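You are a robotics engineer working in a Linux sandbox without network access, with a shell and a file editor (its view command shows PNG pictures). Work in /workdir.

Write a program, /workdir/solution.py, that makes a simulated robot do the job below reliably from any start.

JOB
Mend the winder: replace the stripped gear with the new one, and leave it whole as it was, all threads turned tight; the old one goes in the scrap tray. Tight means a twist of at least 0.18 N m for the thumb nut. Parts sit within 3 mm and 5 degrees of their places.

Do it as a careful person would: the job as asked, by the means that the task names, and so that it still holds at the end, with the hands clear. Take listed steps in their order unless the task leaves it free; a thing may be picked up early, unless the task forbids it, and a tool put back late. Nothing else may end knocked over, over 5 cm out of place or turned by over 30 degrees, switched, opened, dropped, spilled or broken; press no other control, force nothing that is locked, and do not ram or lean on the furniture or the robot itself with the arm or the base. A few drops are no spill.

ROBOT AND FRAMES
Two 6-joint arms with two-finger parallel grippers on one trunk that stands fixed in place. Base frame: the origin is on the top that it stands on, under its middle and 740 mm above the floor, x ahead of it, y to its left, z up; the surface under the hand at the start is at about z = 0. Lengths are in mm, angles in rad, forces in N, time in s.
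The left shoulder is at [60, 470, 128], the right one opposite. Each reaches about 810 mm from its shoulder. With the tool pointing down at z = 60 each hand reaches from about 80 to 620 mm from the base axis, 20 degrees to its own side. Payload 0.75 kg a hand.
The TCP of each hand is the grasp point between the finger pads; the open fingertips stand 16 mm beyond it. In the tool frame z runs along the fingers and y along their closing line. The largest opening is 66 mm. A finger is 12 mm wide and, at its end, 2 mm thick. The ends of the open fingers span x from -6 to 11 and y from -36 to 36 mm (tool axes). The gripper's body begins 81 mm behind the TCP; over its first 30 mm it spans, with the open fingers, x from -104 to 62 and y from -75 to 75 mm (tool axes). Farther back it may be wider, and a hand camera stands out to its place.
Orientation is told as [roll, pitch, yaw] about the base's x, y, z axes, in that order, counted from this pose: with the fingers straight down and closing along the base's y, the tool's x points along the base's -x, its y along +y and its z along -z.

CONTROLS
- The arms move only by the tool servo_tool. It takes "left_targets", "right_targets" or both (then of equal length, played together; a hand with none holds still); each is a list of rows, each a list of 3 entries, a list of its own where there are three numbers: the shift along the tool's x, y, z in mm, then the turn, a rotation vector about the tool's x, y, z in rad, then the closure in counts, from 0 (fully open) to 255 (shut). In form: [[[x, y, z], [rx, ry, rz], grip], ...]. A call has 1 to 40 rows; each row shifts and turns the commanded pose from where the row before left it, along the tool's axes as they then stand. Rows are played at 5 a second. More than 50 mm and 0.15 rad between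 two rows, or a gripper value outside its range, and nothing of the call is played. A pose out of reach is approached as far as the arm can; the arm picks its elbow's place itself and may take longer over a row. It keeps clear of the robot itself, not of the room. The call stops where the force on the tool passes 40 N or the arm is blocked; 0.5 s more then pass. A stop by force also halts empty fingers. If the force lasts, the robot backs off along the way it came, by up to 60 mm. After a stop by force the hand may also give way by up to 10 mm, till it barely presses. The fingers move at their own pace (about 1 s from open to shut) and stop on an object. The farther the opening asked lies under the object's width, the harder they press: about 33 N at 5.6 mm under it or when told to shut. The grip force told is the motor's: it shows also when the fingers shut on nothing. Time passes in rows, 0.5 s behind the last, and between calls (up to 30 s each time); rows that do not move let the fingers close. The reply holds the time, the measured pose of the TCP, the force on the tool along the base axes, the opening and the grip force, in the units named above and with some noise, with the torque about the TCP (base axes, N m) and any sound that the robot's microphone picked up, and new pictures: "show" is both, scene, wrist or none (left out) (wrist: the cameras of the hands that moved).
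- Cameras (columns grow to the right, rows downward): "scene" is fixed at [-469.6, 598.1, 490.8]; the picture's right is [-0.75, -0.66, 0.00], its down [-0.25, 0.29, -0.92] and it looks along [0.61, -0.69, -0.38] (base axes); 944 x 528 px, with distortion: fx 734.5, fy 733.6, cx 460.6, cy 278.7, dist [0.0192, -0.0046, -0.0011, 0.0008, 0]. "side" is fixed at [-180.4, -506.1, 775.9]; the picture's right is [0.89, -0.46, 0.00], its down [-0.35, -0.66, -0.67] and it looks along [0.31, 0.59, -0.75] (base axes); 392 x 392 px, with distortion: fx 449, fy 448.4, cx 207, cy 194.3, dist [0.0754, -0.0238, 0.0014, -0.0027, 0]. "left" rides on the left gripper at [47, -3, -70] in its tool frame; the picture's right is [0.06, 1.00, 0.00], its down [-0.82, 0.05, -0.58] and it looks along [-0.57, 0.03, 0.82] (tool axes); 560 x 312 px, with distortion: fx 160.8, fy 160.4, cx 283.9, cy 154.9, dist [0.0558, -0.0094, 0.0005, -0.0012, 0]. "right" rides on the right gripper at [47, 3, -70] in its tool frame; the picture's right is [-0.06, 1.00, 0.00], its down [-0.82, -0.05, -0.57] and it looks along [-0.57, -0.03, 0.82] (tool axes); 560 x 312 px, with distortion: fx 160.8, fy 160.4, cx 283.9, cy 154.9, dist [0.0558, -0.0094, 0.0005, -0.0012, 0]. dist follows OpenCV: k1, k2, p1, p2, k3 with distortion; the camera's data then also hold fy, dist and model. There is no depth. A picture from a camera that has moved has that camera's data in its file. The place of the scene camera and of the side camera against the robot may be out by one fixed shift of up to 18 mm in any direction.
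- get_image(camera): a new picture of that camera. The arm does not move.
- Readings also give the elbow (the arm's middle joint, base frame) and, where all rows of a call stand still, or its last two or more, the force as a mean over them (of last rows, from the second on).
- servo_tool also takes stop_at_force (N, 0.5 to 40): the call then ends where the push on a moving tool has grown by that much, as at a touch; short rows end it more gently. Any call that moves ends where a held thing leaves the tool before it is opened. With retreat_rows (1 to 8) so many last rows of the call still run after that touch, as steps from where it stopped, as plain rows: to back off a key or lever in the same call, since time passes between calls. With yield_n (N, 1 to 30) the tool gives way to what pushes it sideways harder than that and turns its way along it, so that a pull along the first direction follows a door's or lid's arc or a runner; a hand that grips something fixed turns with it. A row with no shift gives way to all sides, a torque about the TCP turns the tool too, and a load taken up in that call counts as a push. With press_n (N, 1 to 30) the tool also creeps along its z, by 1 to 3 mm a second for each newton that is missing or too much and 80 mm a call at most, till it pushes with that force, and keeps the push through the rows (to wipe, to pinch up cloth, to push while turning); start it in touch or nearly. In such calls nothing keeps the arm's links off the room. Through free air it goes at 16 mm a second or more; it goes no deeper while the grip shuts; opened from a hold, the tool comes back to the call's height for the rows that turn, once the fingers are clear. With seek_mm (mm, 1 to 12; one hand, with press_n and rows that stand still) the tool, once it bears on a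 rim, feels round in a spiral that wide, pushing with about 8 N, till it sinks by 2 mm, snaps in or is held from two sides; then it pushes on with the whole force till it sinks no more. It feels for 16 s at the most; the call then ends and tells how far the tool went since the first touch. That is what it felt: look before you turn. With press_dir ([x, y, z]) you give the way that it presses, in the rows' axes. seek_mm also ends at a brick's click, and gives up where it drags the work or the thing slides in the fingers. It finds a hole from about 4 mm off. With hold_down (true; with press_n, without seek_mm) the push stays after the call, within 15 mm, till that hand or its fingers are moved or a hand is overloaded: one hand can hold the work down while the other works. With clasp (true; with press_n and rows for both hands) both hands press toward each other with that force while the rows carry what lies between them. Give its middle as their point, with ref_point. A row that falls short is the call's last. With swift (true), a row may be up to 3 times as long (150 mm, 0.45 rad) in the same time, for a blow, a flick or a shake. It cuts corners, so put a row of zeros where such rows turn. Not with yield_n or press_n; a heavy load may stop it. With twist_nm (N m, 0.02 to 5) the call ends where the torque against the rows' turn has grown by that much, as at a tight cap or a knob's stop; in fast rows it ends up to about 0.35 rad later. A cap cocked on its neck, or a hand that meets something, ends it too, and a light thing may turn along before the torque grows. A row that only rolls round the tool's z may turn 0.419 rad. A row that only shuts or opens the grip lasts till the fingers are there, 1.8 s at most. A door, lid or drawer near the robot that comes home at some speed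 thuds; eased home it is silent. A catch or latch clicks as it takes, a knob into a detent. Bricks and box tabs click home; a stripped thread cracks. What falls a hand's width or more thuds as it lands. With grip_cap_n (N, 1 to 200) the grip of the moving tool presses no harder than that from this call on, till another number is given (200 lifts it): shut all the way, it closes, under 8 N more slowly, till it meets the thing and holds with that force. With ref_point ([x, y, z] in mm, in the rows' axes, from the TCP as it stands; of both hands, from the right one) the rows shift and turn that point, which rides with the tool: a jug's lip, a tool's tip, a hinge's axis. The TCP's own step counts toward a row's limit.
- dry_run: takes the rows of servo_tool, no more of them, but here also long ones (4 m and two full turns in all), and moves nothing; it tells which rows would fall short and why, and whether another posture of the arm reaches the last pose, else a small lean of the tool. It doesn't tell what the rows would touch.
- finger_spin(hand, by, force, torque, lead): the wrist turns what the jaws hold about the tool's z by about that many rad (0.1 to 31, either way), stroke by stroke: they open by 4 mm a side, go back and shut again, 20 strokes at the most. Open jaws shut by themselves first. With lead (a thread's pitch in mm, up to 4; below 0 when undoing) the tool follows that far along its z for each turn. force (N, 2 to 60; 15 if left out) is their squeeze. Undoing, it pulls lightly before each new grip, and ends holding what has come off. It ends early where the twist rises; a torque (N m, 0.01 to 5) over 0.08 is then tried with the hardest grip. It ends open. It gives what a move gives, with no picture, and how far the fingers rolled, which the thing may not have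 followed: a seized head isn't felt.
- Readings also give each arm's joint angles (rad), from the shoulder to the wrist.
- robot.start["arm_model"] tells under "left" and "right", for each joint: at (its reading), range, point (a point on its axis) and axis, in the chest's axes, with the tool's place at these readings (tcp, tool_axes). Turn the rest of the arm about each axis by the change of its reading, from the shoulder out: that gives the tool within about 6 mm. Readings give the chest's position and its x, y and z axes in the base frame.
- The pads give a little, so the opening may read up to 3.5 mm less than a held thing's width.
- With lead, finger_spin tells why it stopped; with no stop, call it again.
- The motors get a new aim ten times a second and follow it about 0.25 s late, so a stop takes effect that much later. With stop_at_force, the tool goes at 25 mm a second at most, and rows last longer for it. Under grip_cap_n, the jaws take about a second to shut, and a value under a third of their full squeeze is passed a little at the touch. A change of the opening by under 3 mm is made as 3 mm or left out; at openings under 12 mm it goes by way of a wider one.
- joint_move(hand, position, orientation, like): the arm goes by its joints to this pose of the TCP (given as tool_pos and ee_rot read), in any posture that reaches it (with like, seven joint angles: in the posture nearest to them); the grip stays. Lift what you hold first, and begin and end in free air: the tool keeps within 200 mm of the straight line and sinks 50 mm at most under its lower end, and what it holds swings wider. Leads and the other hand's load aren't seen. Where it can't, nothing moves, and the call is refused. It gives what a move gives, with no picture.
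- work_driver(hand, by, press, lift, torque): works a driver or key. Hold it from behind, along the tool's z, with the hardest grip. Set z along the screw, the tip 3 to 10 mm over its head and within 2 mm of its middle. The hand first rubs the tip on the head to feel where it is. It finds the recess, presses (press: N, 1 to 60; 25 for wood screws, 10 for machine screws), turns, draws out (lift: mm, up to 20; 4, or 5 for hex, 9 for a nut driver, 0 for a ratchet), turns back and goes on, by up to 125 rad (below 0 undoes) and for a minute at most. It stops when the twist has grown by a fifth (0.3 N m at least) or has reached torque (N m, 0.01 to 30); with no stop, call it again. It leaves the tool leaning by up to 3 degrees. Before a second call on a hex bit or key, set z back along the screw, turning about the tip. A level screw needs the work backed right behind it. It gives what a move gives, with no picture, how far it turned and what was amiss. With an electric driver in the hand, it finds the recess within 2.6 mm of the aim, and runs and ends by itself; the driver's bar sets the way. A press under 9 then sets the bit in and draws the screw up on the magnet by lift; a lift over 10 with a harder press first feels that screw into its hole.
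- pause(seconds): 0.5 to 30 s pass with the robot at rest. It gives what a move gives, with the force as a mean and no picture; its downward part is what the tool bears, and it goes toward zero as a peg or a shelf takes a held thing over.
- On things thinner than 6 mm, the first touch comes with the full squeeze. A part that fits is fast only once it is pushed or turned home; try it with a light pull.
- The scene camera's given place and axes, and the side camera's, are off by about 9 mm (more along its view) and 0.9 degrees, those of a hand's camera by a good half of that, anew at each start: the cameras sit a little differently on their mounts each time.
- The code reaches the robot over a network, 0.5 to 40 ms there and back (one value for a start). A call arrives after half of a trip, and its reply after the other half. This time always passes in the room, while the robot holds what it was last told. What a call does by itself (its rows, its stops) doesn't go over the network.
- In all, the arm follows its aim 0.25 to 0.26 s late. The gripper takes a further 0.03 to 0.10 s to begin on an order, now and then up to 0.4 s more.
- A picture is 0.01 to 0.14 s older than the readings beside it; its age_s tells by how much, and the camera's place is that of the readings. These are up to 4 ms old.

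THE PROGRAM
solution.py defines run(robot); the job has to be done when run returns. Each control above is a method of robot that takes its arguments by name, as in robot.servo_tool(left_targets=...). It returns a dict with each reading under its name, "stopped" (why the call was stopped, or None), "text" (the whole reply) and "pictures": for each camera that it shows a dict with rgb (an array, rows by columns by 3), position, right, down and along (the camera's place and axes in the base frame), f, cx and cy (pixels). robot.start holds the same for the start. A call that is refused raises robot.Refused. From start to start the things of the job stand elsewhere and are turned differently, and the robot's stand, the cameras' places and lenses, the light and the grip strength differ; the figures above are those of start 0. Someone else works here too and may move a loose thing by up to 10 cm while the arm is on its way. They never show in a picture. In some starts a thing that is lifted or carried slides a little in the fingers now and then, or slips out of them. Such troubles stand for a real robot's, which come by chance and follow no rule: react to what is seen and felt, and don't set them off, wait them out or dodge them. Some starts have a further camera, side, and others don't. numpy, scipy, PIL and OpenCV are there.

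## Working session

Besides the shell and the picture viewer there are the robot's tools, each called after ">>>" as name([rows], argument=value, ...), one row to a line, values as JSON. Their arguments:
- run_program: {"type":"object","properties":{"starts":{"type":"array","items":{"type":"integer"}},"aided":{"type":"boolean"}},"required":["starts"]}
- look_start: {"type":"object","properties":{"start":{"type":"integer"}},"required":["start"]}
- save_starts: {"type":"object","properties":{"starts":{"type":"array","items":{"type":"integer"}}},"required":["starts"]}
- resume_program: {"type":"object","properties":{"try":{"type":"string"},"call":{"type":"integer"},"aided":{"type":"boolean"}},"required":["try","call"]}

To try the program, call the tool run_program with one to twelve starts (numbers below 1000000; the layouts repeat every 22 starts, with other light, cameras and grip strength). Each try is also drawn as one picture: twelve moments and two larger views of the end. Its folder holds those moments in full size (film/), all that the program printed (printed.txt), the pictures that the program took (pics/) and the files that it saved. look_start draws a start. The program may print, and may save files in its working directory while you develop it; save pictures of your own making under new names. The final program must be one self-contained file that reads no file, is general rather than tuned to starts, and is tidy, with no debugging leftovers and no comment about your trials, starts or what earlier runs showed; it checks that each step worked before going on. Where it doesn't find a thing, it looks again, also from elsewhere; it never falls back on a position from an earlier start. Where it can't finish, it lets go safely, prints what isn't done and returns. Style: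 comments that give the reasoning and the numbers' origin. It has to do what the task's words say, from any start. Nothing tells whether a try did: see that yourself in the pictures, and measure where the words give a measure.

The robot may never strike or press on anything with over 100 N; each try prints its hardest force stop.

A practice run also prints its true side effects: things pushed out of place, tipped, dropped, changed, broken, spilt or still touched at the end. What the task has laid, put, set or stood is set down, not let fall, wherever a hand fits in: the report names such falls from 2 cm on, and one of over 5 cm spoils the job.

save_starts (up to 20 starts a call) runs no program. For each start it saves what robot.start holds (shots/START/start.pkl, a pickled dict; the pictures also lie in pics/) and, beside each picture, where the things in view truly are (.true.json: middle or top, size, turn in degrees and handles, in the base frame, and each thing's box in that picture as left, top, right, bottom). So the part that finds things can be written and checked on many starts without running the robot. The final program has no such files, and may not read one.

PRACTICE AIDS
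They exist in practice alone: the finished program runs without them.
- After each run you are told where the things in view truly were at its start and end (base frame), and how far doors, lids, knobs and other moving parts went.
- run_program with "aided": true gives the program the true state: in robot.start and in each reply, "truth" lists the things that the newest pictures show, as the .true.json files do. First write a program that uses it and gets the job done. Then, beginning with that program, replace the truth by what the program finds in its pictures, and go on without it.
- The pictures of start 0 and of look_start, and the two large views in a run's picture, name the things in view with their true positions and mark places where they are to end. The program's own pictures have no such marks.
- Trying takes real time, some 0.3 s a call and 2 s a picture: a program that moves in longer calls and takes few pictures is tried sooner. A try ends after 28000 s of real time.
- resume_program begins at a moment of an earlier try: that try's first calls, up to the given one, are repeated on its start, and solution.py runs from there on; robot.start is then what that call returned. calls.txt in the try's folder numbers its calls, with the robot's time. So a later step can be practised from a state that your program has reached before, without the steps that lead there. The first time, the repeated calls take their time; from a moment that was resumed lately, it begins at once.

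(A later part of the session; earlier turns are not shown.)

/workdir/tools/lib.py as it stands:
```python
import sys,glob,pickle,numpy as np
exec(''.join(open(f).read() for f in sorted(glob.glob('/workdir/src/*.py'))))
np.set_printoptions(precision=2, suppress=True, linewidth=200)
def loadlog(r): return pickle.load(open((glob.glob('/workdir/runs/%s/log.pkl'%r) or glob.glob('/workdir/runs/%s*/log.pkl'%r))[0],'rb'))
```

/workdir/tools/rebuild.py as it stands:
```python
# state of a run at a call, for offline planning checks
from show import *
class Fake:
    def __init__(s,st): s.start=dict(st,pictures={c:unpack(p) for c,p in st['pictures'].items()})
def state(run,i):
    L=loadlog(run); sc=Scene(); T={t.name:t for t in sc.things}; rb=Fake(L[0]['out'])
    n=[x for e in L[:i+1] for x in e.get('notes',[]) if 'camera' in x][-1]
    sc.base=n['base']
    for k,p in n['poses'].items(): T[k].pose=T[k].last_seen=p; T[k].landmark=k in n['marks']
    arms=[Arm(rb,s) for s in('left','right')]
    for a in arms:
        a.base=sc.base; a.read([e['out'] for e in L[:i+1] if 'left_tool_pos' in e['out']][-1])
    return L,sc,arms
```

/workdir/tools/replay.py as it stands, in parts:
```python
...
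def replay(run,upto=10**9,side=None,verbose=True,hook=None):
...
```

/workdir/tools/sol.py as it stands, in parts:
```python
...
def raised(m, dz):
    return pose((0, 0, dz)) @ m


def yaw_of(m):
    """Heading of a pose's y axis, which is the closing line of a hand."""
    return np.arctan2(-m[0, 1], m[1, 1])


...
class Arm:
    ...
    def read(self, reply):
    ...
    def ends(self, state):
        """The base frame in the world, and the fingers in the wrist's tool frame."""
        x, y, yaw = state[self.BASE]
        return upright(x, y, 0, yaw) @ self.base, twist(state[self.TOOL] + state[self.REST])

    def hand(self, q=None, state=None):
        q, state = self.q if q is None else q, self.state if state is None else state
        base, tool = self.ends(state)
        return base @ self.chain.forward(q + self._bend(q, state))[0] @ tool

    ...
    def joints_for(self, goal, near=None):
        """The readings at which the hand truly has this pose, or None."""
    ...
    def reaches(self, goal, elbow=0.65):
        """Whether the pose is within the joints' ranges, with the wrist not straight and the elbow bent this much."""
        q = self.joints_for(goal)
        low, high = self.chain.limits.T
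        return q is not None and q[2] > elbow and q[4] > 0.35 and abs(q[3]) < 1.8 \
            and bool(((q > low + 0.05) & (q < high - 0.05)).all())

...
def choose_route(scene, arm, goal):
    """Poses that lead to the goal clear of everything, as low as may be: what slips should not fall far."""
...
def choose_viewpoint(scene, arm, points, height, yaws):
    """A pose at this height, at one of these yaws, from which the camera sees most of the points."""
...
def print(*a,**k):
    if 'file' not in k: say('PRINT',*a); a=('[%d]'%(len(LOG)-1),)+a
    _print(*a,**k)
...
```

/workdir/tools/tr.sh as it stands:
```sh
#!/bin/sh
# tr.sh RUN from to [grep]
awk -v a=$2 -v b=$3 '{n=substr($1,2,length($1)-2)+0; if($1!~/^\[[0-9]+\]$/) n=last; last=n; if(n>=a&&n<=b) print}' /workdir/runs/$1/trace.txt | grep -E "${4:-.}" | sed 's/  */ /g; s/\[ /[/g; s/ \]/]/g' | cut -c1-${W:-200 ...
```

>>> run_program(starts=[13,44,45,46,47,48,49,50,51,52,53,54], aided=true)

```text
start 13: the program ran to its end; ended at 609 s after 319 calls; force stops 0; side effects: none; picture: runs/025_start13/film.png
truly, at the start (base frame, mm): drive gear middle [135.0, 60.0, 47.0], turned -90.0 degrees; cone gear middle [135.0, -45.0, 44.0], turned -90.0 degrees; new gear middle [239.0, -108.0, 11.0], turned -31.0 degrees; gear cover middle [135.0, 15.0, 37.0], turned -90.0 degrees; thumb nut middle [135.0, 0.0, 65.0], turned -90.0 degrees; crank middle [135.0, 81.0, 88.0], turned -90.0 degrees; yarn cone middle [135.0, -45.0, 99.0], turned -90.0 degrees; winder scrap top [130.0, 290.0, 4.0], turned -90.0 degrees; leaflet middle [344.0, 176.0, 133.0], turned -95.0 degrees; scrap tray middle [130.0, 290.0, 11.0], turned -90.0 degrees; yarn cake middle [500.0, -400.0, 30.0], turned 180.0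 degrees
truly, at the end (base frame, mm): drive gear middle [135.0, 60.0, 47.0], turned -90.0 degrees; cone gear middle [135.0, -45.0, 44.0], turned -90.0 degrees; new gear middle [135.0, 0.0, 29.0], turned 72.0 degrees; gear cover middle [135.0, 16.0, 37.0], turned -91.0 degrees; thumb nut middle [135.0, 0.0, 65.0], turned -54.0 degrees; crank middle [135.0, 81.0, 88.0], turned -90.0 degrees; yarn cone middle [135.0, -45.0, 99.0], turned -91.0 degrees; stripped gear middle [130.0, 290.0, 15.0], turned -17.0 degrees; winder scrap top [130.0, 290.0, 4.0], turned -90.0 degrees; yarn cake middle [465.0, -505.0, 30.0], turned 180.0 degrees; yarn cake middle [500.0, -400.0, 30.0], turned 180.0 degrees; leaflet middle [344.0, 176.0, 133.0], turned -95.0 degrees; yarn cake middle [500.0, -610.0, 30.0], turned 180.0 degrees; scrap tray middle [130.0, 290.0, 11.0], turned -90.0 degrees
[319] The winder is mended.

start 44: the program ran to its end; ended at 687 s after 372 calls; force stops 0; side effects: none; picture: runs/025_start44/film.png
truly, at the start (base frame, mm): drive gear middle [135.0, 60.0, 47.0], turned -90.0 degrees; cone gear middle [135.0, -45.0, 44.0], turned -90.0 degrees; new gear middle [46.0, -242.0, 11.0], turned 80.0 degrees; gear cover middle [135.0, 15.0, 37.0], turned -90.0 degrees; thumb nut middle [135.0, 0.0, 65.0], turned -90.0 degrees; crank middle [135.0, 81.0, 88.0], turned -90.0 degrees; yarn cone middle [135.0, -45.0, 99.0], turned -90.0 degrees; winder scrap top [130.0, 290.0, 4.0], turned -90.0 degrees; leaflet middle [390.0, 130.0, 133.0], turned -86.0 degrees; scrap tray middle [130.0, 290.0, 11.0], turned -90.0 degrees
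truly, at the end (base frame, mm): drive gear middle [135.0, 60.0, 47.0], turned -90.0 degrees; cone gear middle [135.0, -45.0, 44.0], turned -90.0 degrees; new gear middle [135.0, 0.0, 29.0], turned 180.0 degrees; gear cover middle [135.0, 14.0, 37.0], turned -90.0 degrees; thumb nut middle [135.0, 0.0, 65.0], turned -138.0 degrees; crank middle [135.0, 82.0, 88.0], turned -89.0 degrees; yarn cone middle [135.0, -45.0, 99.0], turned -89.0 degrees; stripped gear middle [132.0, 290.0, 15.0], turned -16.0 degrees; winder scrap top [130.0, 290.0, 4.0], turned -90.0 degrees; yarn cake middle [465.0, -505.0, 30.0], turned -180.0 degrees; yarn cake middle [500.0, -400.0, 30.0], turned -180.0 degrees; yarn cake middle [500.0, -610.0, 30.0], turned -180.0 degrees; scrap tray middle [130.0, 290.0, 11.0], turned -90.0 degrees; leaflet middle [390.0, 130.0, 133.0], turned -86.0 degrees
[203] While screwing the thumb nut tight: the thumb nut has not caught the thread.
[215] While screwing the thumb nut tight: the thumb nut has not caught the thread.
[229] While screwing the thumb nut tight: the thumb nut has not caught the thread.
[372] The winder is mended.

start 45: the program ran to its end; ended at 599 s after 312 calls; force stops 0; side effects: none; picture: runs/025_start45/film.png
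truly, at the start (base frame, mm): drive gear middle [285.0, 160.0, 47.0], turned -90.0 degrees; cone gear middle [285.0, 55.0, 44.0], turned -90.0 degrees; new gear middle [131.0, -38.0, 11.0], turned 25.0 degrees; gear cover middle [285.0, 115.0, 37.0], turned -90.0 degrees; thumb nut middle [285.0, 100.0, 65.0], turned -90.0 degrees; crank middle [285.0, 181.0, 88.0], turned -90.0 degrees; yarn cone middle [285.0, 55.0, 99.0], turned -90.0 degrees; winder scrap top [280.0, 390.0, 4.0], turned -90.0 degrees; scrap tray middle [280.0, 390.0, 11.0], turned -90.0 degrees; leaflet middle [546.0, 288.0, 133.0], turned -95.0 degrees; yarn cake middle [615.0, -405.0, 30.0], turned -180.0 degrees
truly, at the end (base frame, mm): drive gear middle [285.0, 160.0, 47.0], turned -90.0 degrees; cone gear middle [285.0, 55.0, 44.0], turned -90.0 degrees; new gear middle [285.0, 100.0, 29.0], turned 91.0 degrees; gear cover middle [284.0, 115.0, 37.0], turned -91.0 degrees; thumb nut middle [285.0, 100.0, 65.0], turned -56.0 degrees; crank middle [285.0, 182.0, 88.0], turned -90.0 degrees; yarn cone middle [285.0, 55.0, 99.0], turned -90.0 degrees; stripped gear middle [282.0, 391.0, 15.0], turned -161.0 degrees; winder scrap top [280.0, 390.0, 4.0], turned -90.0 degrees; scrap tray middle [280.0, 390.0, 11.0], turned -90.0 degrees; leaflet middle [546.0, 288.0, 133.0], turned -95.0 degrees; yarn cake middle [615.0, -405.0, 30.0], turned -180.0 degrees
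[312] The winder is mended.

start 46: the program ran to its end; ended at 621 s after 327 calls; force stops 0; side effects: none; picture: runs/025_start46/film.png
truly, at the start (base frame, mm): drive gear middle [285.0, 160.0, 47.0], turned -90.0 degrees; cone gear middle [285.0, 55.0, 44.0], turned -90.0 degrees; new gear middle [101.0, 73.0, 11.0], turned 139.0 degrees; gear cover middle [285.0, 115.0, 37.0], turned -90.0 degrees; thumb nut middle [285.0, 100.0, 65.0], turned -90.0 degrees; crank middle [285.0, 181.0, 88.0], turned -90.0 degrees; yarn cone middle [285.0, 55.0, 99.0], turned -90.0 degrees; winder scrap top [280.0, 390.0, 4.0], turned -90.0 degrees; scrap tray middle [280.0, 390.0, 11.0], turned -90.0 degrees; leaflet middle [555.0, 255.0, 133.0], turned -80.0 degrees; yarn cake middle [615.0, -405.0, 30.0], turned -180.0 degrees
truly, at the end (base frame, mm): drive gear middle [285.0, 160.0, 47.0], turned -88.0 degrees; cone gear middle [285.0, 55.0, 44.0], turned -90.0 degrees; new gear middle [285.0, 100.0, 29.0], turned -144.0 degrees; gear cover middle [285.0, 115.0, 37.0], turned -90.0 degrees; thumb nut middle [285.0, 100.0, 65.0], turned -58.0 degrees; crank middle [284.0, 181.0, 88.0], turned -88.0 degrees; yarn cone middle [285.0, 55.0, 99.0], turned -91.0 degrees; stripped gear middle [288.0, 390.0, 15.0], turned -162.0 degrees; winder scrap top [280.0, 390.0, 4.0], turned -90.0 degrees; scrap tray middle [280.0, 390.0, 11.0], turned -90.0 degrees; leaflet middle [555.0, 255.0, 133.0], turned -80.0 degrees; yarn cake middle [615.0, -405.0, 30.0], turned -180.0 degrees
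[269] While fitting the crank: the crank does not sit right.
[327] The winder is mended.

start 47: the program ran to its end; ended at 615 s after 338 calls; force stops 0; side effects: none; picture: runs/025_start47/film.png
truly, at the start (base frame, mm): drive gear middle [235.0, 160.0, 47.0], turned -90.0 degrees; cone gear middle [235.0, 55.0, 44.0], turned -90.0 degrees; new gear middle [130.0, -173.0, 11.0], turned 71.0 degrees; gear cover middle [235.0, 115.0, 37.0], turned -90.0 degrees; thumb nut middle [235.0, 100.0, 65.0], turned -90.0 degrees; crank middle [235.0, 181.0, 88.0], turned -90.0 degrees; yarn cone middle [235.0, 55.0, 99.0], turned -90.0 degrees; winder scrap top [230.0, 390.0, 4.0], turned -90.0 degrees; leaflet middle [422.0, 244.0, 133.0], turned -88.0 degrees; scrap tray middle [230.0, 390.0, 11.0], turned -90.0 degrees; yarn cake middle [565.0, -405.0, 30.0], turned -180.0 degrees; yarn cake middle [600.0, -510.0, 30.0], turned -180.0 degrees
truly, at the end (base frame, mm): drive gear middle [235.0, 160.0, 47.0], turned -90.0 degrees; cone gear middle [235.0, 55.0, 44.0], turned -92.0 degrees; new gear middle [235.0, 100.0, 29.0], turned 126.0 degrees; gear cover middle [235.0, 115.0, 37.0], turned -90.0 degrees; thumb nut middle [235.0, 100.0, 65.0], turned -3.0 degrees; crank middle [235.0, 182.0, 88.0], turned -90.0 degrees; yarn cone middle [235.0, 55.0, 99.0], turned -90.0 degrees; stripped gear middle [231.0, 390.0, 15.0], turned -162.0 degrees; winder scrap top [230.0, 390.0, 4.0], turned -90.0 degrees; scrap tray middle [230.0, 390.0, 11.0], turned -90.0 degrees; leaflet middle [422.0, 244.0, 133.0], turned -88.0 degrees; yarn cake middle [565.0, -405.0, 30.0], turned -180.0 degrees; yarn cake middle [600.0, -510.0, 30.0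], turned -180.0 degrees
[338] The winder is mended.

start 48: the program ran to its end; ended at 626 s after 319 calls; force stops 0; side effects: none; picture: runs/025_start48/film.png
truly, at the start (base frame, mm): drive gear middle [235.0, 260.0, 47.0], turned -90.0 degrees; cone gear middle [235.0, 155.0, 44.0], turned -90.0 degrees; new gear middle [287.0, -78.0, 11.0], turned -42.0 degrees; gear cover middle [235.0, 215.0, 37.0], turned -90.0 degrees; thumb nut middle [235.0, 200.0, 65.0], turned -90.0 degrees; crank middle [235.0, 281.0, 88.0], turned -90.0 degrees; yarn cone middle [235.0, 155.0, 99.0], turned -90.0 degrees; winder scrap top [230.0, 490.0, 4.0], turned -90.0 degrees; leaflet middle [449.0, 177.0, 133.0], turned -94.0 degrees; scrap tray middle [230.0, 490.0, 11.0], turned -90.0 degrees; yarn cake middle [600.0, -410.0, 30.0], turned -180.0 degrees; yarn cake middle [565.0, -305.0, 30.0], turned -180.0 degrees
truly, at the end (base frame, mm): drive gear middle [235.0, 260.0, 47.0], turned -90.0 degrees; cone gear middle [235.0, 155.0, 44.0], turned -90.0 degrees; new gear middle [235.0, 200.0, 29.0], turned 18.0 degrees; gear cover middle [235.0, 214.0, 37.0], turned -90.0 degrees; thumb nut middle [235.0, 200.0, 65.0], turned 26.0 degrees; crank middle [235.0, 282.0, 88.0], turned -90.0 degrees; yarn cone middle [235.0, 155.0, 99.0], turned -90.0 degrees; stripped gear middle [230.0, 491.0, 15.0], turned -126.0 degrees; winder scrap top [230.0, 490.0, 4.0], turned -90.0 degrees; scrap tray middle [230.0, 490.0, 11.0], turned -90.0 degrees; leaflet middle [449.0, 177.0, 133.0], turned -94.0 degrees
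[108] While taking the cover off: the cover slipped out of the fingers.
[319] The winder is mended.

start 49: the program ran to its end; ended at 584 s after 337 calls; force stops 0; side effects: none; picture: runs/025_start49/film.png
truly, at the start (base frame, mm): drive gear middle [235.0, 160.0, 47.0], turned -90.0 degrees; cone gear middle [235.0, 55.0, 44.0], turned -90.0 degrees; new gear middle [307.0, -101.0, 11.0], turned -74.0 degrees; gear cover middle [235.0, 115.0, 37.0], turned -90.0 degrees; thumb nut middle [235.0, 100.0, 65.0], turned -90.0 degrees; crank middle [235.0, 181.0, 88.0], turned -90.0 degrees; yarn cone middle [235.0, 55.0, 99.0], turned -90.0 degrees; winder scrap top [230.0, 390.0, 4.0], turned -90.0 degrees; scrap tray middle [230.0, 390.0, 11.0], turned -90.0 degrees; leaflet middle [535.0, 228.0, 133.0], turned -79.0 degrees; yarn cake middle [565.0, -405.0, 30.0], turned -180.0 degrees; yarn cake middle [600.0, -510.0, 30.0], turned -180.0 degrees
truly, at the end (base frame, mm): drive gear middle [235.0, 160.0, 47.0], turned -89.0 degrees; cone gear middle [235.0, 55.0, 44.0], turned -90.0 degrees; new gear middle [235.0, 100.0, 29.0], turned -53.0 degrees; gear cover middle [236.0, 115.0, 37.0], turned -90.0 degrees; thumb nut middle [235.0, 100.0, 65.0], turned -47.0 degrees; crank middle [235.0, 181.0, 88.0], turned -89.0 degrees; yarn cone middle [235.0, 55.0, 99.0], turned -89.0 degrees; stripped gear middle [231.0, 392.0, 15.0], turned -144.0 degrees; winder scrap top [230.0, 390.0, 4.0], turned -90.0 degrees; scrap tray middle [230.0, 390.0, 11.0], turned -90.0 degrees; yarn cake middle [565.0, -405.0, 30.0], turned -180.0 degrees; yarn cake middle [600.0, -510.0, 30.0], turned -180.0 degrees; leaflet middle [535.0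, 228.0, 133.0], turned -79.0 degrees; yarn cake middle [600.0, -300.0, 30.0], turned -180.0 degrees
[337] The winder is mended.

start 50: the program ran to its end; ended at 712 s after 482 calls; force stops 6, the hardest at 42 N; side effects: none; picture: runs/025_start50/film.png
truly, at the start (base frame, mm): drive gear middle [235.0, 210.0, 47.0], turned -90.0 degrees; cone gear middle [235.0, 105.0, 44.0], turned -90.0 degrees; new gear middle [194.0, -73.0, 11.0], turned -177.0 degrees; gear cover middle [235.0, 165.0, 37.0], turned -90.0 degrees; thumb nut middle [235.0, 150.0, 65.0], turned -90.0 degrees; crank middle [235.0, 231.0, 88.0], turned -90.0 degrees; yarn cone middle [235.0, 105.0, 99.0], turned -90.0 degrees; winder scrap top [230.0, 440.0, 4.0], turned -90.0 degrees; scrap tray middle [230.0, 440.0, 11.0], turned -90.0 degrees; leaflet middle [531.0, 248.0, 133.0], turned -83.0 degrees; yarn cake middle [565.0, -355.0, 30.0], turned -180.0 degrees; yarn cake middle [600.0, -460.0, 30.0], turned -180.0 degrees
truly, at the end (base frame, mm): drive gear middle [235.0, 210.0, 47.0], turned -90.0 degrees; cone gear middle [235.0, 105.0, 44.0], turned -89.0 degrees; new gear middle [235.0, 150.0, 29.0], turned -108.0 degrees; gear cover middle [236.0, 165.0, 37.0], turned -90.0 degrees; thumb nut middle [235.0, 150.0, 65.0], turned -54.0 degrees; crank middle [235.0, 231.0, 88.0], turned -90.0 degrees; yarn cone middle [235.0, 105.0, 99.0], turned -88.0 degrees; stripped gear middle [230.0, 441.0, 15.0], turned -144.0 degrees; winder scrap top [230.0, 440.0, 4.0], turned -90.0 degrees; scrap tray middle [230.0, 440.0, 11.0], turned -90.0 degrees; leaflet middle [531.0, 248.0, 133.0], turned -83.0 degrees; yarn cake middle [565.0, -355.0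, 30.0], turned -180.0 degrees; yarn cake middle [600.0, -460.0, 30.0], turned -180.0 degrees
[305] While fitting the yarn cone: stopped in row 1 (left hand): the force on the tool passed its limit at 40 N (the readings are from after the stop); the commanded pose is now the measured one.
[328] While fitting the yarn cone: stopped in row 1 (left hand): the force on the tool passed its limit at 42 N (the readings are from after the stop); the commanded pose is now the measured one.
[349] While fitting the yarn cone: the yarn cone has not snapped home.
[365] While fitting the yarn cone: stopped in row 1 (left hand): the force on the tool passed its limit at 40 N (the readings are from after the stop); the commanded pose is now the measured one.
[383] While fitting the yarn cone: stopped in row 1 (left hand): the force on the tool passed its limit at 42 N (the readings are from after the stop); the commanded pose is now the measured one.
[403] While fitting the yarn cone: the yarn cone has not snapped home.
[422] While fitting the yarn cone: the yarn cone has not snapped home.
[442] While fitting the yarn cone: the yarn cone has not snapped home.
[459] While fitting the yarn cone: stopped in row 1 (left hand): the force on the tool passed its limit at 40 N (the readings are from after the stop); the commanded pose is now the measured one.
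[478] While fitting the yarn cone: stopped in row 1 (left hand): the force on the tool passed its limit at 40 N (the readings are from after the stop); the commanded pose is now the measured one.
[482] Stopped, as it went wrong too often. Not done: fitting the yarn cone; taking the hands away.

start 51: the program ran to its end; ended at 591 s after 317 calls; force stops 0; side effects: none; picture: runs/025_start51/film.png
truly, at the start (base frame, mm): drive gear middle [285.0, 260.0, 47.0], turned -90.0 degrees; cone gear middle [285.0, 155.0, 44.0], turned -90.0 degrees; new gear middle [294.0, -12.0, 11.0], turned -66.0 degrees; gear cover middle [285.0, 215.0, 37.0], turned -90.0 degrees; thumb nut middle [285.0, 200.0, 65.0], turned -90.0 degrees; crank middle [285.0, 281.0, 88.0], turned -90.0 degrees; yarn cone middle [285.0, 155.0, 99.0], turned -90.0 degrees; winder scrap top [280.0, 490.0, 4.0], turned -90.0 degrees; scrap tray middle [280.0, 490.0, 11.0], turned -90.0 degrees; leaflet middle [573.0, 222.0, 133.0], turned -79.0 degrees
truly, at the end (base frame, mm): drive gear middle [285.0, 260.0, 47.0], turned -90.0 degrees; cone gear middle [285.0, 155.0, 44.0], turned -90.0 degrees; gear cover middle [286.0, 214.0, 37.0], turned -90.0 degrees; thumb nut middle [285.0, 200.0, 65.0], turned -47.0 degrees; crank middle [285.0, 281.0, 88.0], turned -90.0 degrees; yarn cone middle [285.0, 155.0, 99.0], turned -90.0 degrees; stripped gear middle [285.0, 488.0, 15.0], turned -162.0 degrees; winder scrap top [280.0, 490.0, 4.0], turned -90.0 degrees; scrap tray middle [280.0, 490.0, 11.0], turned -90.0 degrees; leaflet middle [573.0, 222.0, 133.0], turned -79.0 degrees
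[317] The winder is mended.

start 52: the program ran to its end; ended at 606 s after 323 calls; force stops 0; side effects: none; picture: runs/025_start52/film.png
truly, at the start (base frame, mm): drive gear middle [285.0, 210.0, 47.0], turned -90.0 degrees; cone gear middle [285.0, 105.0, 44.0], turned -90.0 degrees; new gear middle [240.0, -125.0, 11.0], turned -7.0 degrees; gear cover middle [285.0, 165.0, 37.0], turned -90.0 degrees; thumb nut middle [285.0, 150.0, 65.0], turned -90.0 degrees; crank middle [285.0, 231.0, 88.0], turned -90.0 degrees; yarn cone middle [285.0, 105.0, 99.0], turned -90.0 degrees; winder scrap top [280.0, 440.0, 4.0], turned -90.0 degrees; scrap tray middle [280.0, 440.0, 11.0], turned -90.0 degrees; leaflet middle [500.0, 300.0, 133.0], turned -80.0 degrees; yarn cake middle [615.0, -355.0, 30.0], turned -180.0 degrees
truly, at the end (base frame, mm): drive gear middle [285.0, 210.0, 47.0], turned -90.0 degrees; cone gear middle [285.0, 105.0, 44.0], turned -90.0 degrees; new gear middle [285.0, 150.0, 29.0], turned 72.0 degrees; gear cover middle [286.0, 165.0, 37.0], turned -90.0 degrees; thumb nut middle [285.0, 150.0, 65.0], turned -74.0 degrees; crank middle [285.0, 231.0, 88.0], turned -90.0 degrees; yarn cone middle [285.0, 105.0, 99.0], turned -90.0 degrees; stripped gear middle [285.0, 439.0, 15.0], turned -162.0 degrees; winder scrap top [280.0, 440.0, 4.0], turned -90.0 degrees; scrap tray middle [280.0, 440.0, 11.0], turned -90.0 degrees; leaflet middle [500.0, 300.0, 133.0], turned -80.0 degrees; yarn cake middle [615.0, -355.0, 30.0], turned -180.0 degrees
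[323] The winder is mended.

start 53: the program ran to its end; ended at 100 s after 49 calls; force stops 0; side effects: none; picture: runs/025_start53/film.png
truly, at the start (base frame, mm): drive gear middle [285.0, 110.0, 47.0], turned -90.0 degrees; cone gear middle [285.0, 5.0, 44.0], turned -90.0 degrees; new gear middle [215.0, -167.0, 11.0], turned -138.0 degrees; gear cover middle [285.0, 65.0, 37.0], turned -90.0 degrees; thumb nut middle [285.0, 50.0, 65.0], turned -90.0 degrees; crank middle [285.0, 131.0, 88.0], turned -90.0 degrees; yarn cone middle [285.0, 5.0, 99.0], turned -90.0 degrees; winder scrap top [280.0, 340.0, 4.0], turned -90.0 degrees; leaflet middle [492.0, 286.0, 133.0], turned -92.0 degrees; scrap tray middle [280.0, 340.0, 11.0], turned -90.0 degrees
truly, at the end (base frame, mm): drive gear middle [285.0, 110.0, 47.0], turned -90.0 degrees; cone gear middle [285.0, 5.0, 44.0], turned -90.0 degrees; new gear middle [215.0, -167.0, 11.0], turned -138.0 degrees; gear cover middle [285.0, 65.0, 37.0], turned -90.0 degrees; thumb nut middle [285.0, 50.0, 65.0], turned -90.0 degrees; crank middle [285.0, 131.0, 88.0], turned -90.0 degrees; yarn cone middle [285.0, 5.0, 99.0], turned -90.0 degrees; winder scrap top [280.0, 340.0, 4.0], turned -90.0 degrees; scrap tray middle [280.0, 340.0, 11.0], turned -90.0 degrees; leaflet middle [492.0, 286.0, 133.0], turned -92.0 degrees; yarn cake middle [615.0, -455.0, 30.0], turned 180.0 degrees; yarn cake middle [650.0, -560.0, 30.0], turned 180.0 degrees; yarn cake middle [650.0, -350.0, 30.0], turned 180.0 degrees
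[14] While bringing the new gear within reach: no hand can get at the new gear.
[22] While bringing the new gear within reach: no hand can get at the new gear.
[25] While bringing the new gear within reach: no hand can get at the new gear.
[28] While bringing the new gear within reach: no hand can get at the new gear.
[31] While bringing the new gear within reach: no hand can get at the new gear.
[34] While bringing the new gear within reach: no hand can get at the new gear.
[37] While bringing the new gear within reach: no hand can get at the new gear.
[40] While bringing the new gear within reach: no hand can get at the new gear.
[43] While bringing the new gear within reach: no hand can get at the new gear.
[46] While bringing the new gear within reach: no hand can get at the new gear.
[49] Stopped, as it went wrong too often. Not done: bringing the new gear within reach; taking the yarn cone off; taking the crank off; taking the thumb nut off; taking the cover off; putting the stripped gear in the tray; fitting the new gear; fitting the cover; screwing the thumb nut tight; fitting the crank; fitting the yarn cone; taking the hands away.

start 54: the program ran to its end; ended at 539 s after 292 calls; force stops 0; side effects: none; picture: runs/025_start54/film.png
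truly, at the start (base frame, mm): drive gear middle [235.0, 160.0, 47.0], turned -90.0 degrees; cone gear middle [235.0, 55.0, 44.0], turned -90.0 degrees; new gear middle [83.0, 199.0, 11.0], turned 103.0 degrees; gear cover middle [235.0, 115.0, 37.0], turned -90.0 degrees; thumb nut middle [235.0, 100.0, 65.0], turned -90.0 degrees; crank middle [235.0, 181.0, 88.0], turned -90.0 degrees; yarn cone middle [235.0, 55.0, 99.0], turned -90.0 degrees; winder scrap top [230.0, 390.0, 4.0], turned -90.0 degrees; scrap tray middle [230.0, 390.0, 11.0], turned -90.0 degrees; leaflet middle [417.0, 214.0, 133.0], turned -90.0 degrees; yarn cake middle [565.0, -405.0, 30.0], turned -180.0 degrees; yarn cake middle [600.0, -510.0, 30.0], turned -180.0 degrees
truly, at the end (base frame, mm): drive gear middle [235.0, 160.0, 47.0], turned -90.0 degrees; cone gear middle [235.0, 55.0, 44.0], turned -90.0 degrees; new gear middle [235.0, 100.0, 29.0], turned -179.0 degrees; gear cover middle [235.0, 114.0, 37.0], turned -90.0 degrees; thumb nut middle [235.0, 100.0, 65.0], turned -60.0 degrees; crank middle [235.0, 182.0, 88.0], turned -89.0 degrees; yarn cone middle [235.0, 55.0, 99.0], turned -90.0 degrees; stripped gear middle [232.0, 390.0, 15.0], turned -145.0 degrees; winder scrap top [230.0, 390.0, 4.0], turned -90.0 degrees; scrap tray middle [230.0, 390.0, 11.0], turned -90.0 degrees; leaflet middle [417.0, 214.0, 133.0], turned -90.0 degrees; yarn cake middle [565.0, -405.0, 30.0], turned -180.0 degrees; yarn cake middle [600.0, -510.0, 30.0], turned -180.0 degrees
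[292] The winder is mended.
```

```bash
cd /workdir/tools; W=230 ./tr.sh 025_start53 0 23 | grep -v " move "
```

```text
[0] mount [48.66 -5. -68.44]
[0] mount [55.84 2.43 -74.95]
[0] ===== finding the winder and the parts t=0
[1] sync hand [348.3 -69.3 256.7] yaw 0.00 w 65.9 F [-1.3 -3. 0.5] Tz 0.00
[3] sync hand [302.5 183.7 295.9] yaw -0.00 w 65.9 F [-0.1 0. 3.7] Tz 0.01
[4] find winder [('0.77', [302.0, 33.0, 0.0], 0), ('0.77', [300.0, 31.0, 0.0], 0), ('0.76', [301.0, 31.0, 0.0], 0), ('0.75', [303.0, 35.0, 0.0], 0)]
[4] find winder [('0.77', [-3.0, 1.0, 0.0], 0), ('0.77', [1.0, -0.0, 0.0], 0), ('0.76', [1.0, -0.0, 0.0], 0), ('0.76', [-3.0, 0.0, 0.0], 0)]
[4] fix l True 0.83/633 hand [-123. 63.4 322.1] yaw -0.03 moved [12.9 -16.2 2.4] 4.3deg
[4] find leaflet [('0.54', [110.0, 236.0, 0.0], 62), ('0.54', [109.0, 236.0, 0.0], 62), ('0.54', [107.0, 236.0, 0.0], 62), ('0.54', [110.0, 238.0, 0.0], 62)]
[4] track leaflet True 0.77/372 0.77/372 0.77/372 0.77/372 [110.1 237.7 0.9] yaw -2.2 tilt 62.1 | TRUE [207. 236. 133.] yaw -2 tilt 0 z [0.0, 265.0]
[4] find scrap tray [('0.85', [1.0, 288.0, 0.0], 0), ('0.85', [1.0, 288.0, 0.0], 0), ('0.84', [2.0, 288.0, 0.0], 0), ('0.84', [2.0, 288.0, 0.0], 0)]
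[4] track scrap tray True 0.84/103 0.84/103 0.84/103 0.84/103 [1.9 289.1 1.8] yaw 179.2 tilt 2.5 | TRUE [-5. 290. 11.] yaw 0 tilt 0 z [0.0, 22.0]
[4] find new gear [('0.84', [-69.0, -222.0, 0.0], 0), ('0.54', [112.0, -71.0, 0.0], 0), ('0.33', [536.0, -129.0, 0.0], 0)]
[4] track new gear True 0.84/171 0.11/130 [-70.2 -217.7 0.5] yaw 5.8 tilt 0.8 | TRUE [-70. -217. 11.] yaw -48 tilt 0 z [0.0, 22.0]
[5] fix l True 0.79/796 hand [-18.1 13.7 249.1] yaw -0.09 moved [2.9 3.2 -0.2] 0.4deg
[6] fix l True 0.82/712 hand [-12.7 -1.3 198.6] yaw 0.71 moved [-0.3 -0.1 0.1] 0.2deg
[7] fix l True 0.83/682 hand [-9.7 22.5 199.7] yaw -0.89 moved [0.4 -0.4 -0.7] 0.1deg
[9] sync hand [-46.6 -501. 322.4] yaw -0.08 w 65.9 F [0.8 -0.2 6.8] Tz -0.01
[10] fix r False 0.41/317 hand [-44.8 -501.3 322.2] yaw -0.08 moved [0. 0. 0.] 0.0deg
[11] sync hand [-44.7 -501.3 322.5] yaw -0.08 w 65.9 F [0.6 0.5 4.1] Tz 0.03
[12] fix r False 0.40/260 hand [-44.3 -501.3 322.4] yaw -0.08 moved [0. 0. 0.] 0.0deg
[13] sync hand [-44.2 -501.2 322.7] yaw -0.08 w 65.9 F [0.1 -0.7 2.9] Tz 0.03
[14] fix r False 0.37/292 hand [-43.5 -501.3 323.2] yaw -0.08 moved [0. 0. 0.] 0.0deg
[14] ===== bringing the new gear within reach t=37
[14] PRINT While bringing the new gear within reach: no hand can get at the new gear.
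[15] sync hand [-43.3 -501.2 323.3] yaw -0.08 w 65.9 F [0.3 0.4 3.1] Tz 0.01
[16] fix r False 0.40/328 hand [-43.1 -501.5 323.8] yaw -0.08 moved [0. 0. 0.] 0.0deg
[17] sync hand [-43. -501.5 324.1] yaw -0.08 w 65.9 F [-0.2 -0.2 4.1] Tz 0.00
[18] fix r False 0.32/302 hand [-42.7 -501.7 323.7] yaw -0.08 moved [0. 0. 0.] 0.0deg
[19] sync hand [-42.2 -501.5 324.2] yaw -0.08 w 65.9 F [-0.4 0.1 4.] Tz 0.00
[20] fix r False 0.40/303 hand [-42.1 -501.5 324.3] yaw -0.08 moved [0. 0. 0.] 0.0deg
[22] fix l True 0.82/451 hand [-101.2 -85.6 172.8] yaw -1.19 moved [-0.3 0.1 1.3] 0.1deg
[22] find new gear [('0.84', [-69.0, -219.0, 0.0], 0), ('0.61', [49.0, 48.0, 0.0], 0), ('0.61', [366.0, -742.0, 0.0], 0), ('0.41', [-332.0, -156.0, 0.0], 0)]
[22] track new gear True 0.92/171 0.00/0 0.34/156 [-70.1 -216.8 0.4] yaw 6.0 tilt 0.5 | TRUE [-70. -217. 11.] yaw -48 tilt 0 z [0.0, 22.0]
[22] PRINT While bringing the new gear within reach: no hand can get at the new gear.
[23] sync hand [-101.2 -86.1 169.8] yaw -1.19 w 65.9 F [0.8 -2.4 4.8] Tz -0.02
```

```bash
cd /workdir/tools; W=200 ./tr.sh 025_start50 283 366 | grep -v " fix "
```

```text
[284] touch 16.8 hand [3.5 -47.1 128.3] yaw -0.01 w 30.8 F [3.4 -7.6 15.9] Tz 0.05 load [1.1 -45.9 58.9]
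[285] relax hand [3.5 -47.1 128.3] yaw -0.01 w 30.8 F [0.7 -1.7 3.2] Tz -0.01 load [1.1 -45.9 58.9]
[286] fingers 51.5 gf 0.0 hand [3.6 -47.1 128.4] yaw -0.01 w 51.8 F [0.9 -1.2 0.1] Tz 0.01
[287] move 1 miss [-0.3 -0.4 0.2] hand [3. -48.6 183.6] yaw -0.01 w 51.8 F [0.2 0.3 -8.] Tz -0.03
[287] find yarn cone [('0.96', [-1.0, -45.0, 62.0], 0), ('0.95', [1.0, -45.0, 58.0], 0), ('0.93', [-2.0, -44.0, 66.0], 0), ('0.88', [-4.0, -44.0, 70.0], 0)]
[287] track yarn cone True 0.68/185 0.68/185 0.68/185 0.69/185 0.57/182 0.68/185 [-0.4 -44.5 59.7] yaw -0.0 tilt 0.0 | TRUE [0. -44. 100.] yaw 0 tilt 0 z [59.0, 140.0]
[288] move 1 miss [-0.1 -0.6 -0.1] hand [3.9 -45.6 181.7] yaw -0.01 w 0.0 F [6.2 -15.1 3.4] Tz 0.06
[289] move 1 miss [0.2 0.2 -0.2] hand [4.2 -44.8 166.6] yaw -0.01 w 0.0 F [0.8 -2.3 6.5] Tz 0.02
[290] move 1 miss [-0.6 0.6 -0.3] hand [3.4 -44.4 159.5] yaw -0.01 w 0.0 F [0.4 -0.7 6.2] Tz 0.08
[292] touch 12.0 hand [4.3 -46.2 156.6] yaw -0.01 w 0.0 F [4.1 -9.6 16.7] Tz 0.08
[293] move 1 miss [0.2 -0.1 0.2] hand [3.8 -43.9 167.1] yaw -0.01 w 0.0 F [-1.4 -0.2 -8.] Tz 0.02
[294] move 1 miss [0.4 0.3 -1.] hand [4. -43.4 158.9] yaw -0.01 w 0.0 F [1.5 -2.5 5.5] Tz 0.01
[296] touch 12.0 hand [4.3 -44.1 156.4] yaw -0.01 w 0.0 F [1.4 -2.2 12.] Tz -0.01
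[297] bear 8.0 hand [3.9 -45. 156.8] yaw -0.01 w 0.0 F [2.3 -4.8 18.3] Tz 0.02
[298] bear 10.5 hand [3.9 -45. 156.8] yaw -0.01 w 0.0 F [-0.9 4.5 13.1] Tz -0.05
[299] bear 13.0 hand [3.8 -45.1 156.8] yaw -0.01 w 0.0 F [-0.2 3.2 16.7] Tz 0.00
[300] bear 15.5 hand [3.6 -45.2 156.8] yaw -0.01 w 0.0 F [-0.7 3.3 19.9] Tz -0.03
[301] bear 18.0 hand [3.7 -45.5 156.8] yaw -0.01 w 0.0 F [1.2 1.3 23.7] Tz -0.02
[302] bear 20.5 hand [3.6 -45.3 156.7] yaw -0.01 w 0.0 F [1.6 -1.4 26.6] Tz 0.00
[303] bear 23.0 hand [3.4 -45.2 156.6] yaw -0.01 w 0.0 F [2.4 -2. 28.6] Tz -0.02
[304] bear 25.5 hand [2.5 -45.5 156.2] yaw -0.00 w 0.0 F [1.6 -1.5 29.5] Tz 0.02
[305] > heard: snap
[305] > stopped in row 1 (left hand): the force on the tool passed its limit at 40 N (the readings are from after the stop); the commanded pose is now the measured one
[305] PRINT While fitting the yarn cone: stopped in row 1 (left hand): the force on the tool passed its limit at 40 N (the readings are from after the stop); the commanded pose is now the measured one
[306] sync hand [3.5 -45.6 155.7] yaw -0.00 w 0.0 F [0.1 0.4 7.1] Tz -0.04
[307] fingers 14.0 gf 0.0 hand [3.5 -45.6 155.7] yaw -0.00 w 13.8 F [-0.1 -0.7 7.3] Tz 0.03
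[308] move 1 miss [-0.1 -0.4 -0.4] hand [3.4 -46. 179.6] yaw -0.00 w 13.9 F [-0.1 0.1 -8.3] Tz 0.04
[309] move 1 miss [-0.4 -0.7 -0.8] hand [3.6 -45.7 181.] yaw -0.00 w 0.0 F [-5.6 13.2 -6.4] Tz -0.02
[310] move 1 miss [0.3 -0.7 -1.4] hand [4.3 -45.8 165.5] yaw -0.00 w 0.0 F [1.6 -3.2 6.3] Tz 0.06
[311] move 1 miss [0.7 -0.6 1.] hand [4.7 -45.6 160.9] yaw -0.00 w 0.0 F [5.6 -12.7 3.] Tz 0.08
[316] touch 12.0 hand [4.4 -45.4 155.5] yaw -0.00 w 0.0 F [4.9 -10. 10.8] Tz -0.01
[317] bear 8.0 hand [4. -45.6 155.7] yaw -0.00 w 0.0 F [-2.7 6.9 9.3] Tz 0.00
[318] bear 10.5 hand [3.9 -45.5 155.6] yaw -0.00 w 0.0 F [-3.6 9.7 10.2] Tz -0.02
[319] bear 13.0 hand [4. -45.5 155.6] yaw -0.00 w 0.0 F [-0.8 1.9 16.9] Tz 0.01
[320] bear 15.5 hand [4.1 -45.5 155.6] yaw -0.00 w 0.0 F [-2.2 5.6 16.9] Tz 0.04
[321] bear 18.0 hand [4.3 -45.3 155.7] yaw -0.00 w 0.0 F [-2.1 4.9 20.8] Tz 0.00
[322] bear 20.5 hand [4.2 -44.9 155.6] yaw 0.00 w 0.0 F [-4. 7.9 18.8] Tz -0.02
[323] bear 23.0 hand [4.2 -44.8 155.7] yaw 0.00 w 0.0 F [-3. 8.1 22.6] Tz -0.01
[324] bear 25.5 hand [4.2 -44.8 155.7] yaw 0.00 w 0.0 F [0.1 3.4 28.] Tz 0.02
[325] bear 28.0 hand [4.2 -44.7 155.7] yaw 0.00 w 0.0 F [-1.8 7. 27.8] Tz -0.04
[326] bear 30.5 hand [4.3 -44.7 155.7] yaw 0.00 w 0.0 F [-2. 4.5 30.3] Tz 0.02
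[327] bear 33.0 hand [4.4 -44.7 155.7] yaw 0.01 w 0.0 F [-0.3 4. 33.8] Tz 0.00
[328] > stopped in row 1 (left hand): the force on the tool passed its limit at 42 N (the readings are from after the stop); the commanded pose is now the measured one
[328] PRINT While fitting the yarn cone: stopped in row 1 (left hand): the force on the tool passed its limit at 42 N (the readings are from after the stop); the commanded pose is now the measured one
[329] sync hand [4.5 -44.8 155.6] yaw 0.01 w 0.0 F [0.1 0.7 6.5] Tz -0.02
[330] fingers 14.0 gf 0.1 hand [4.5 -44.9 155.7] yaw 0.01 w 13.9 F [0.2 0.3 7.] Tz 0.02
[331] move 1 miss [-0.3 0. -0.6] hand [4.2 -44.8 179.4] yaw 0.01 w 13.9 F [-0.6 0. -7.7] Tz -0.01
[332] move 1 miss [0.6 0. 0.8] hand [4.6 -44.9 182.6] yaw 0.01 w 0.0 F [-5.2 13.5 -5.6] Tz -0.07
[333] move 1 miss [0.4 0.6 -0.5] hand [4.4 -44.4 166.3] yaw 0.01 w 0.0 F [0.2 -2.6 6.3] Tz 0.00
[334] move 1 miss [-0.3 0.4 -0.8] hand [3.7 -44.6 159.1] yaw 0.01 w 0.0 F [1.6 -2.8 5.5] Tz 0.01
[336] touch 12.0 hand [4. -44.9 155.5] yaw 0.01 w 0.0 F [2.3 -4.5 12.1] Tz 0.03
[337] bear 8.0 hand [3.9 -44.9 155.6] yaw 0.01 w 0.0 F [-2.3 4.3 10.3] Tz 0.03
[338] bear 10.5 hand [4. -44.9 155.6] yaw 0.01 w 0.0 F [-0.1 -0.9 15.4] Tz 0.06
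[339] bear 13.0 hand [4. -44.9 155.6] yaw 0.01 w 0.0 F [-1.1 2.4 15.9] Tz 0.00
[340] bear 15.5 hand [4. -44.8 155.6] yaw 0.01 w 0.0 F [-0.2 1.4 21.2] Tz 0.00
[341] bear 18.0 hand [4.1 -44.8 155.7] yaw 0.01 w 0.0 F [-0.8 1.5 21.1] Tz 0.02
[342] bear 20.5 hand [4.1 -44.8 155.7] yaw 0.01 w 0.0 F [3.6 -4.3 31.2] Tz 0.04
[343] bear 23.0 hand [4.1 -44.8 155.7] yaw 0.01 w 0.0 F [1.7 0.2 27.9] Tz 0.01
[344] bear 25.5 hand [4.1 -44.8 155.7] yaw 0.01 w 0.0 F [1.3 -0.7 32.1] Tz 0.02
[345] bear 28.0 hand [4.2 -44.7 155.7] yaw 0.01 w 0.0 F [-1. 2.7 31.9] Tz 0.01
[346] bear 30.5 hand [4.2 -44.6 155.7] yaw 0.01 w 0.0 F [2.4 -3.4 39.2] Tz 0.01
[347] relax hand [4. -44.1 155.5] yaw 0.01 w 0.0 F [0.6 -1.5 -2.4] Tz 0.03
[348] move 1 miss [0.1 0.4 0.9] hand [4.1 -44.5 172.8] yaw 0.01 w 0.0 F [1.1 -0.8 -7.4] Tz -0.02
[349] move 1 miss [0.2 0.2 0.1] hand [4.2 -44.8 196.9] yaw 0.01 w 51.1 F [0.7 -1.6 -6.9] Tz -0.08
[349] find yarn cone [('0.94', [0.0, -46.0, 58.0], 0), ('0.92', [-1.0, -45.0, 62.0], 0), ('0.89', [-3.0, -45.0, 66.0], 0), ('0.86', [-2.0, -44.0, 70.0], 0)]
[349] track yarn cone True 0.71/184 0.71/184 0.71/184 0.71/184 0.71/186 0.72/184 [-0.3 -45.3 58.5] yaw -0.0 tilt 0.2 | TRUE [0. -45. 99.] yaw 1 tilt 0 z [58.0, 139.0]
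[349] PRINT While fitting the yarn cone: the yarn cone has not snapped home.
[350] sync hand [4. -44.1 196.2] yaw 0.01 w 51.1 F [0.3 -1.7 6.4] Tz 0.01
[351] move 1 miss [0.6 -0.4 2.] hand [4.6 -44.4 199.2] yaw 0.01 w 51.1 F [-4.2 8.1 -6.7] Tz -0.02
[352] move 1 miss [0.8 -1. 2.1] hand [4.8 -46. 182.7] yaw 0.01 w 0.0 F [3.1 -6.3 4.7] Tz -0.01
[353] move 1 miss [0.2 -0.8 0.2] hand [4.2 -45.8 165.8] yaw 0.01 w 0.0 F [0.8 -2.3 6.4] Tz 0.06
[354] move 1 miss [0.6 -0.1 0.1] hand [4.6 -45.1 158.6] yaw 0.01 w 0.0 F [1.6 -2.1 6.] Tz -0.02
[356] touch 12.0 hand [4.6 -45.4 155.5] yaw 0.01 w 0.0 F [2.5 -3.6 13.8] Tz 0.00
[357] bear 8.0 hand [4.6 -45.5 155.6] yaw 0.01 w 0.0 F [-1.3 1.5 13.] Tz -0.03
[358] bear 10.5 hand [4.5 -45.5 155.6] yaw 0.01 w 0.0 F [0.2 0.9 17.1] Tz 0.01
[359] bear 13.0 hand [4.6 -45.5 155.6] yaw 0.01 w 0.0 F [-2.3 5.8 14.5] Tz -0.01
[360] bear 15.5 hand [4.5 -45.5 155.7] yaw 0.01 w 0.0 F [-3.6 9. 16.3] Tz -0.01
[361] bear 18.0 hand [4.6 -45.5 155.6] yaw 0.01 w 0.0 F [1.5 -2.2 26.2] Tz 0.06
[362] bear 20.5 hand [4.7 -45.4 155.6] yaw 0.01 w 0.0 F [3.6 -4.5 31.3] Tz 0.01
[363] bear 23.0 hand [4.7 -45.4 155.6] yaw 0.01 w 0.0 F [0.9 1.9 27.] Tz 0.00
[364] bear 25.5 hand [4.7 -45.5 155.7] yaw 0.01 w 0.0 F [1.4 0.4 31.3] Tz 0.04
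[365] > stopped in row 1 (left hand): the force on the tool passed its limit at 40 N (the readings are from after the stop); the commanded pose is now the measured one
[365] PRINT While fitting the yarn cone: stopped in row 1 (left hand): the force on the tool passed its limit at 40 N (the readings are from after the stop); the commanded pose is now the measured one
[366] sync hand [4.8 -45.2 155.7] yaw 0.01 w 0.1 F [-1. 1.4 8.5] Tz 0.00
```

```bash
cd /workdir/tools; W=230 ./tr.sh 025_start53 7 10; python3 - <<'E'
from replay import *
L,sc,arms,res=replay('025_start53',7,verbose=False)
r=arms['right']; r.read(L[8]['out']); l=arms['left']
print('base',sc.base[:3,3],yaw_of(sc.base))
sc.base=l.ends(l.state)[0]; print('base',sc.base[:3,3],yaw_of(sc.base))
print(r.hand()[:3,3],yaw_of(r.hand()))
g=choose_viewpoint(sc,r,sc.whole.cloud,250,np.arange(-1.5,1.6,0.3)); print(g[:3,3],yaw_of(g),r.joints_for(g))
for z in (250,280,300,322,334): print(z,r.reaches(raised(g,z-250),elbow=0.4),r.joints_for(raised(g,z-250)))
try: print([m[:3,3] for m in choose_route(sc,r,g)])
except Exception as e: print(repr(e))
E
```

```text
[7] move 1 miss [0.5 0.4 0.4] hand [-10. 22.9 200.4] yaw -0.89 w 65.9 F [7.9 -16. 2.9] Tz 0.02
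[7] fix l True 0.83/682 hand [-9.7 22.5 199.7] yaw -0.89 moved [0.4 -0.4 -0.7] 0.1deg
[8] move 1 miss [1.2 0.4 1.2] hand [24.1 425.5 321.2] yaw 0.01 w 65.9 F [-8.2 -1.6 -9.7] Tz 0.00
[9] sync hand [-46.6 -501. 322.4] yaw -0.08 w 65.9 F [0.8 -0.2 6.8] Tz -0.01
[10] move 1 miss [1.9 -0.3 -1.2] hand [-44.8 -501.3 322.2] yaw -0.08 w 65.9 F [-7.9 -0.5 -10.4] Tz 0.02
[10] fix r False 0.41/317 hand [-44.8 -501.3 322.2] yaw -0.08 moved [0. 0. 0.] 0.0deg
base [-303.42   -6.31    0.  ] -0.0867993877991494
base [-271.66  -48.48    0.  ] 0.01205949280311565
[ -46.93 -500.81  323.8 ] -0.08463948042390901
[-49.96 -65.22 250.  ] 0.012059492803115872 [1.14 0.46 0.84 0.   1.84 1.04]
250 True [1.14 0.46 0.84 0.   1.84 1.04]
280 True [1.14 0.53 0.62 0.   1.99 1.04]
300 False [1.14 0.64 0.35 0.   2.16 1.04]
322 False None
334 False None
Mishap('no clear way leads there')
```

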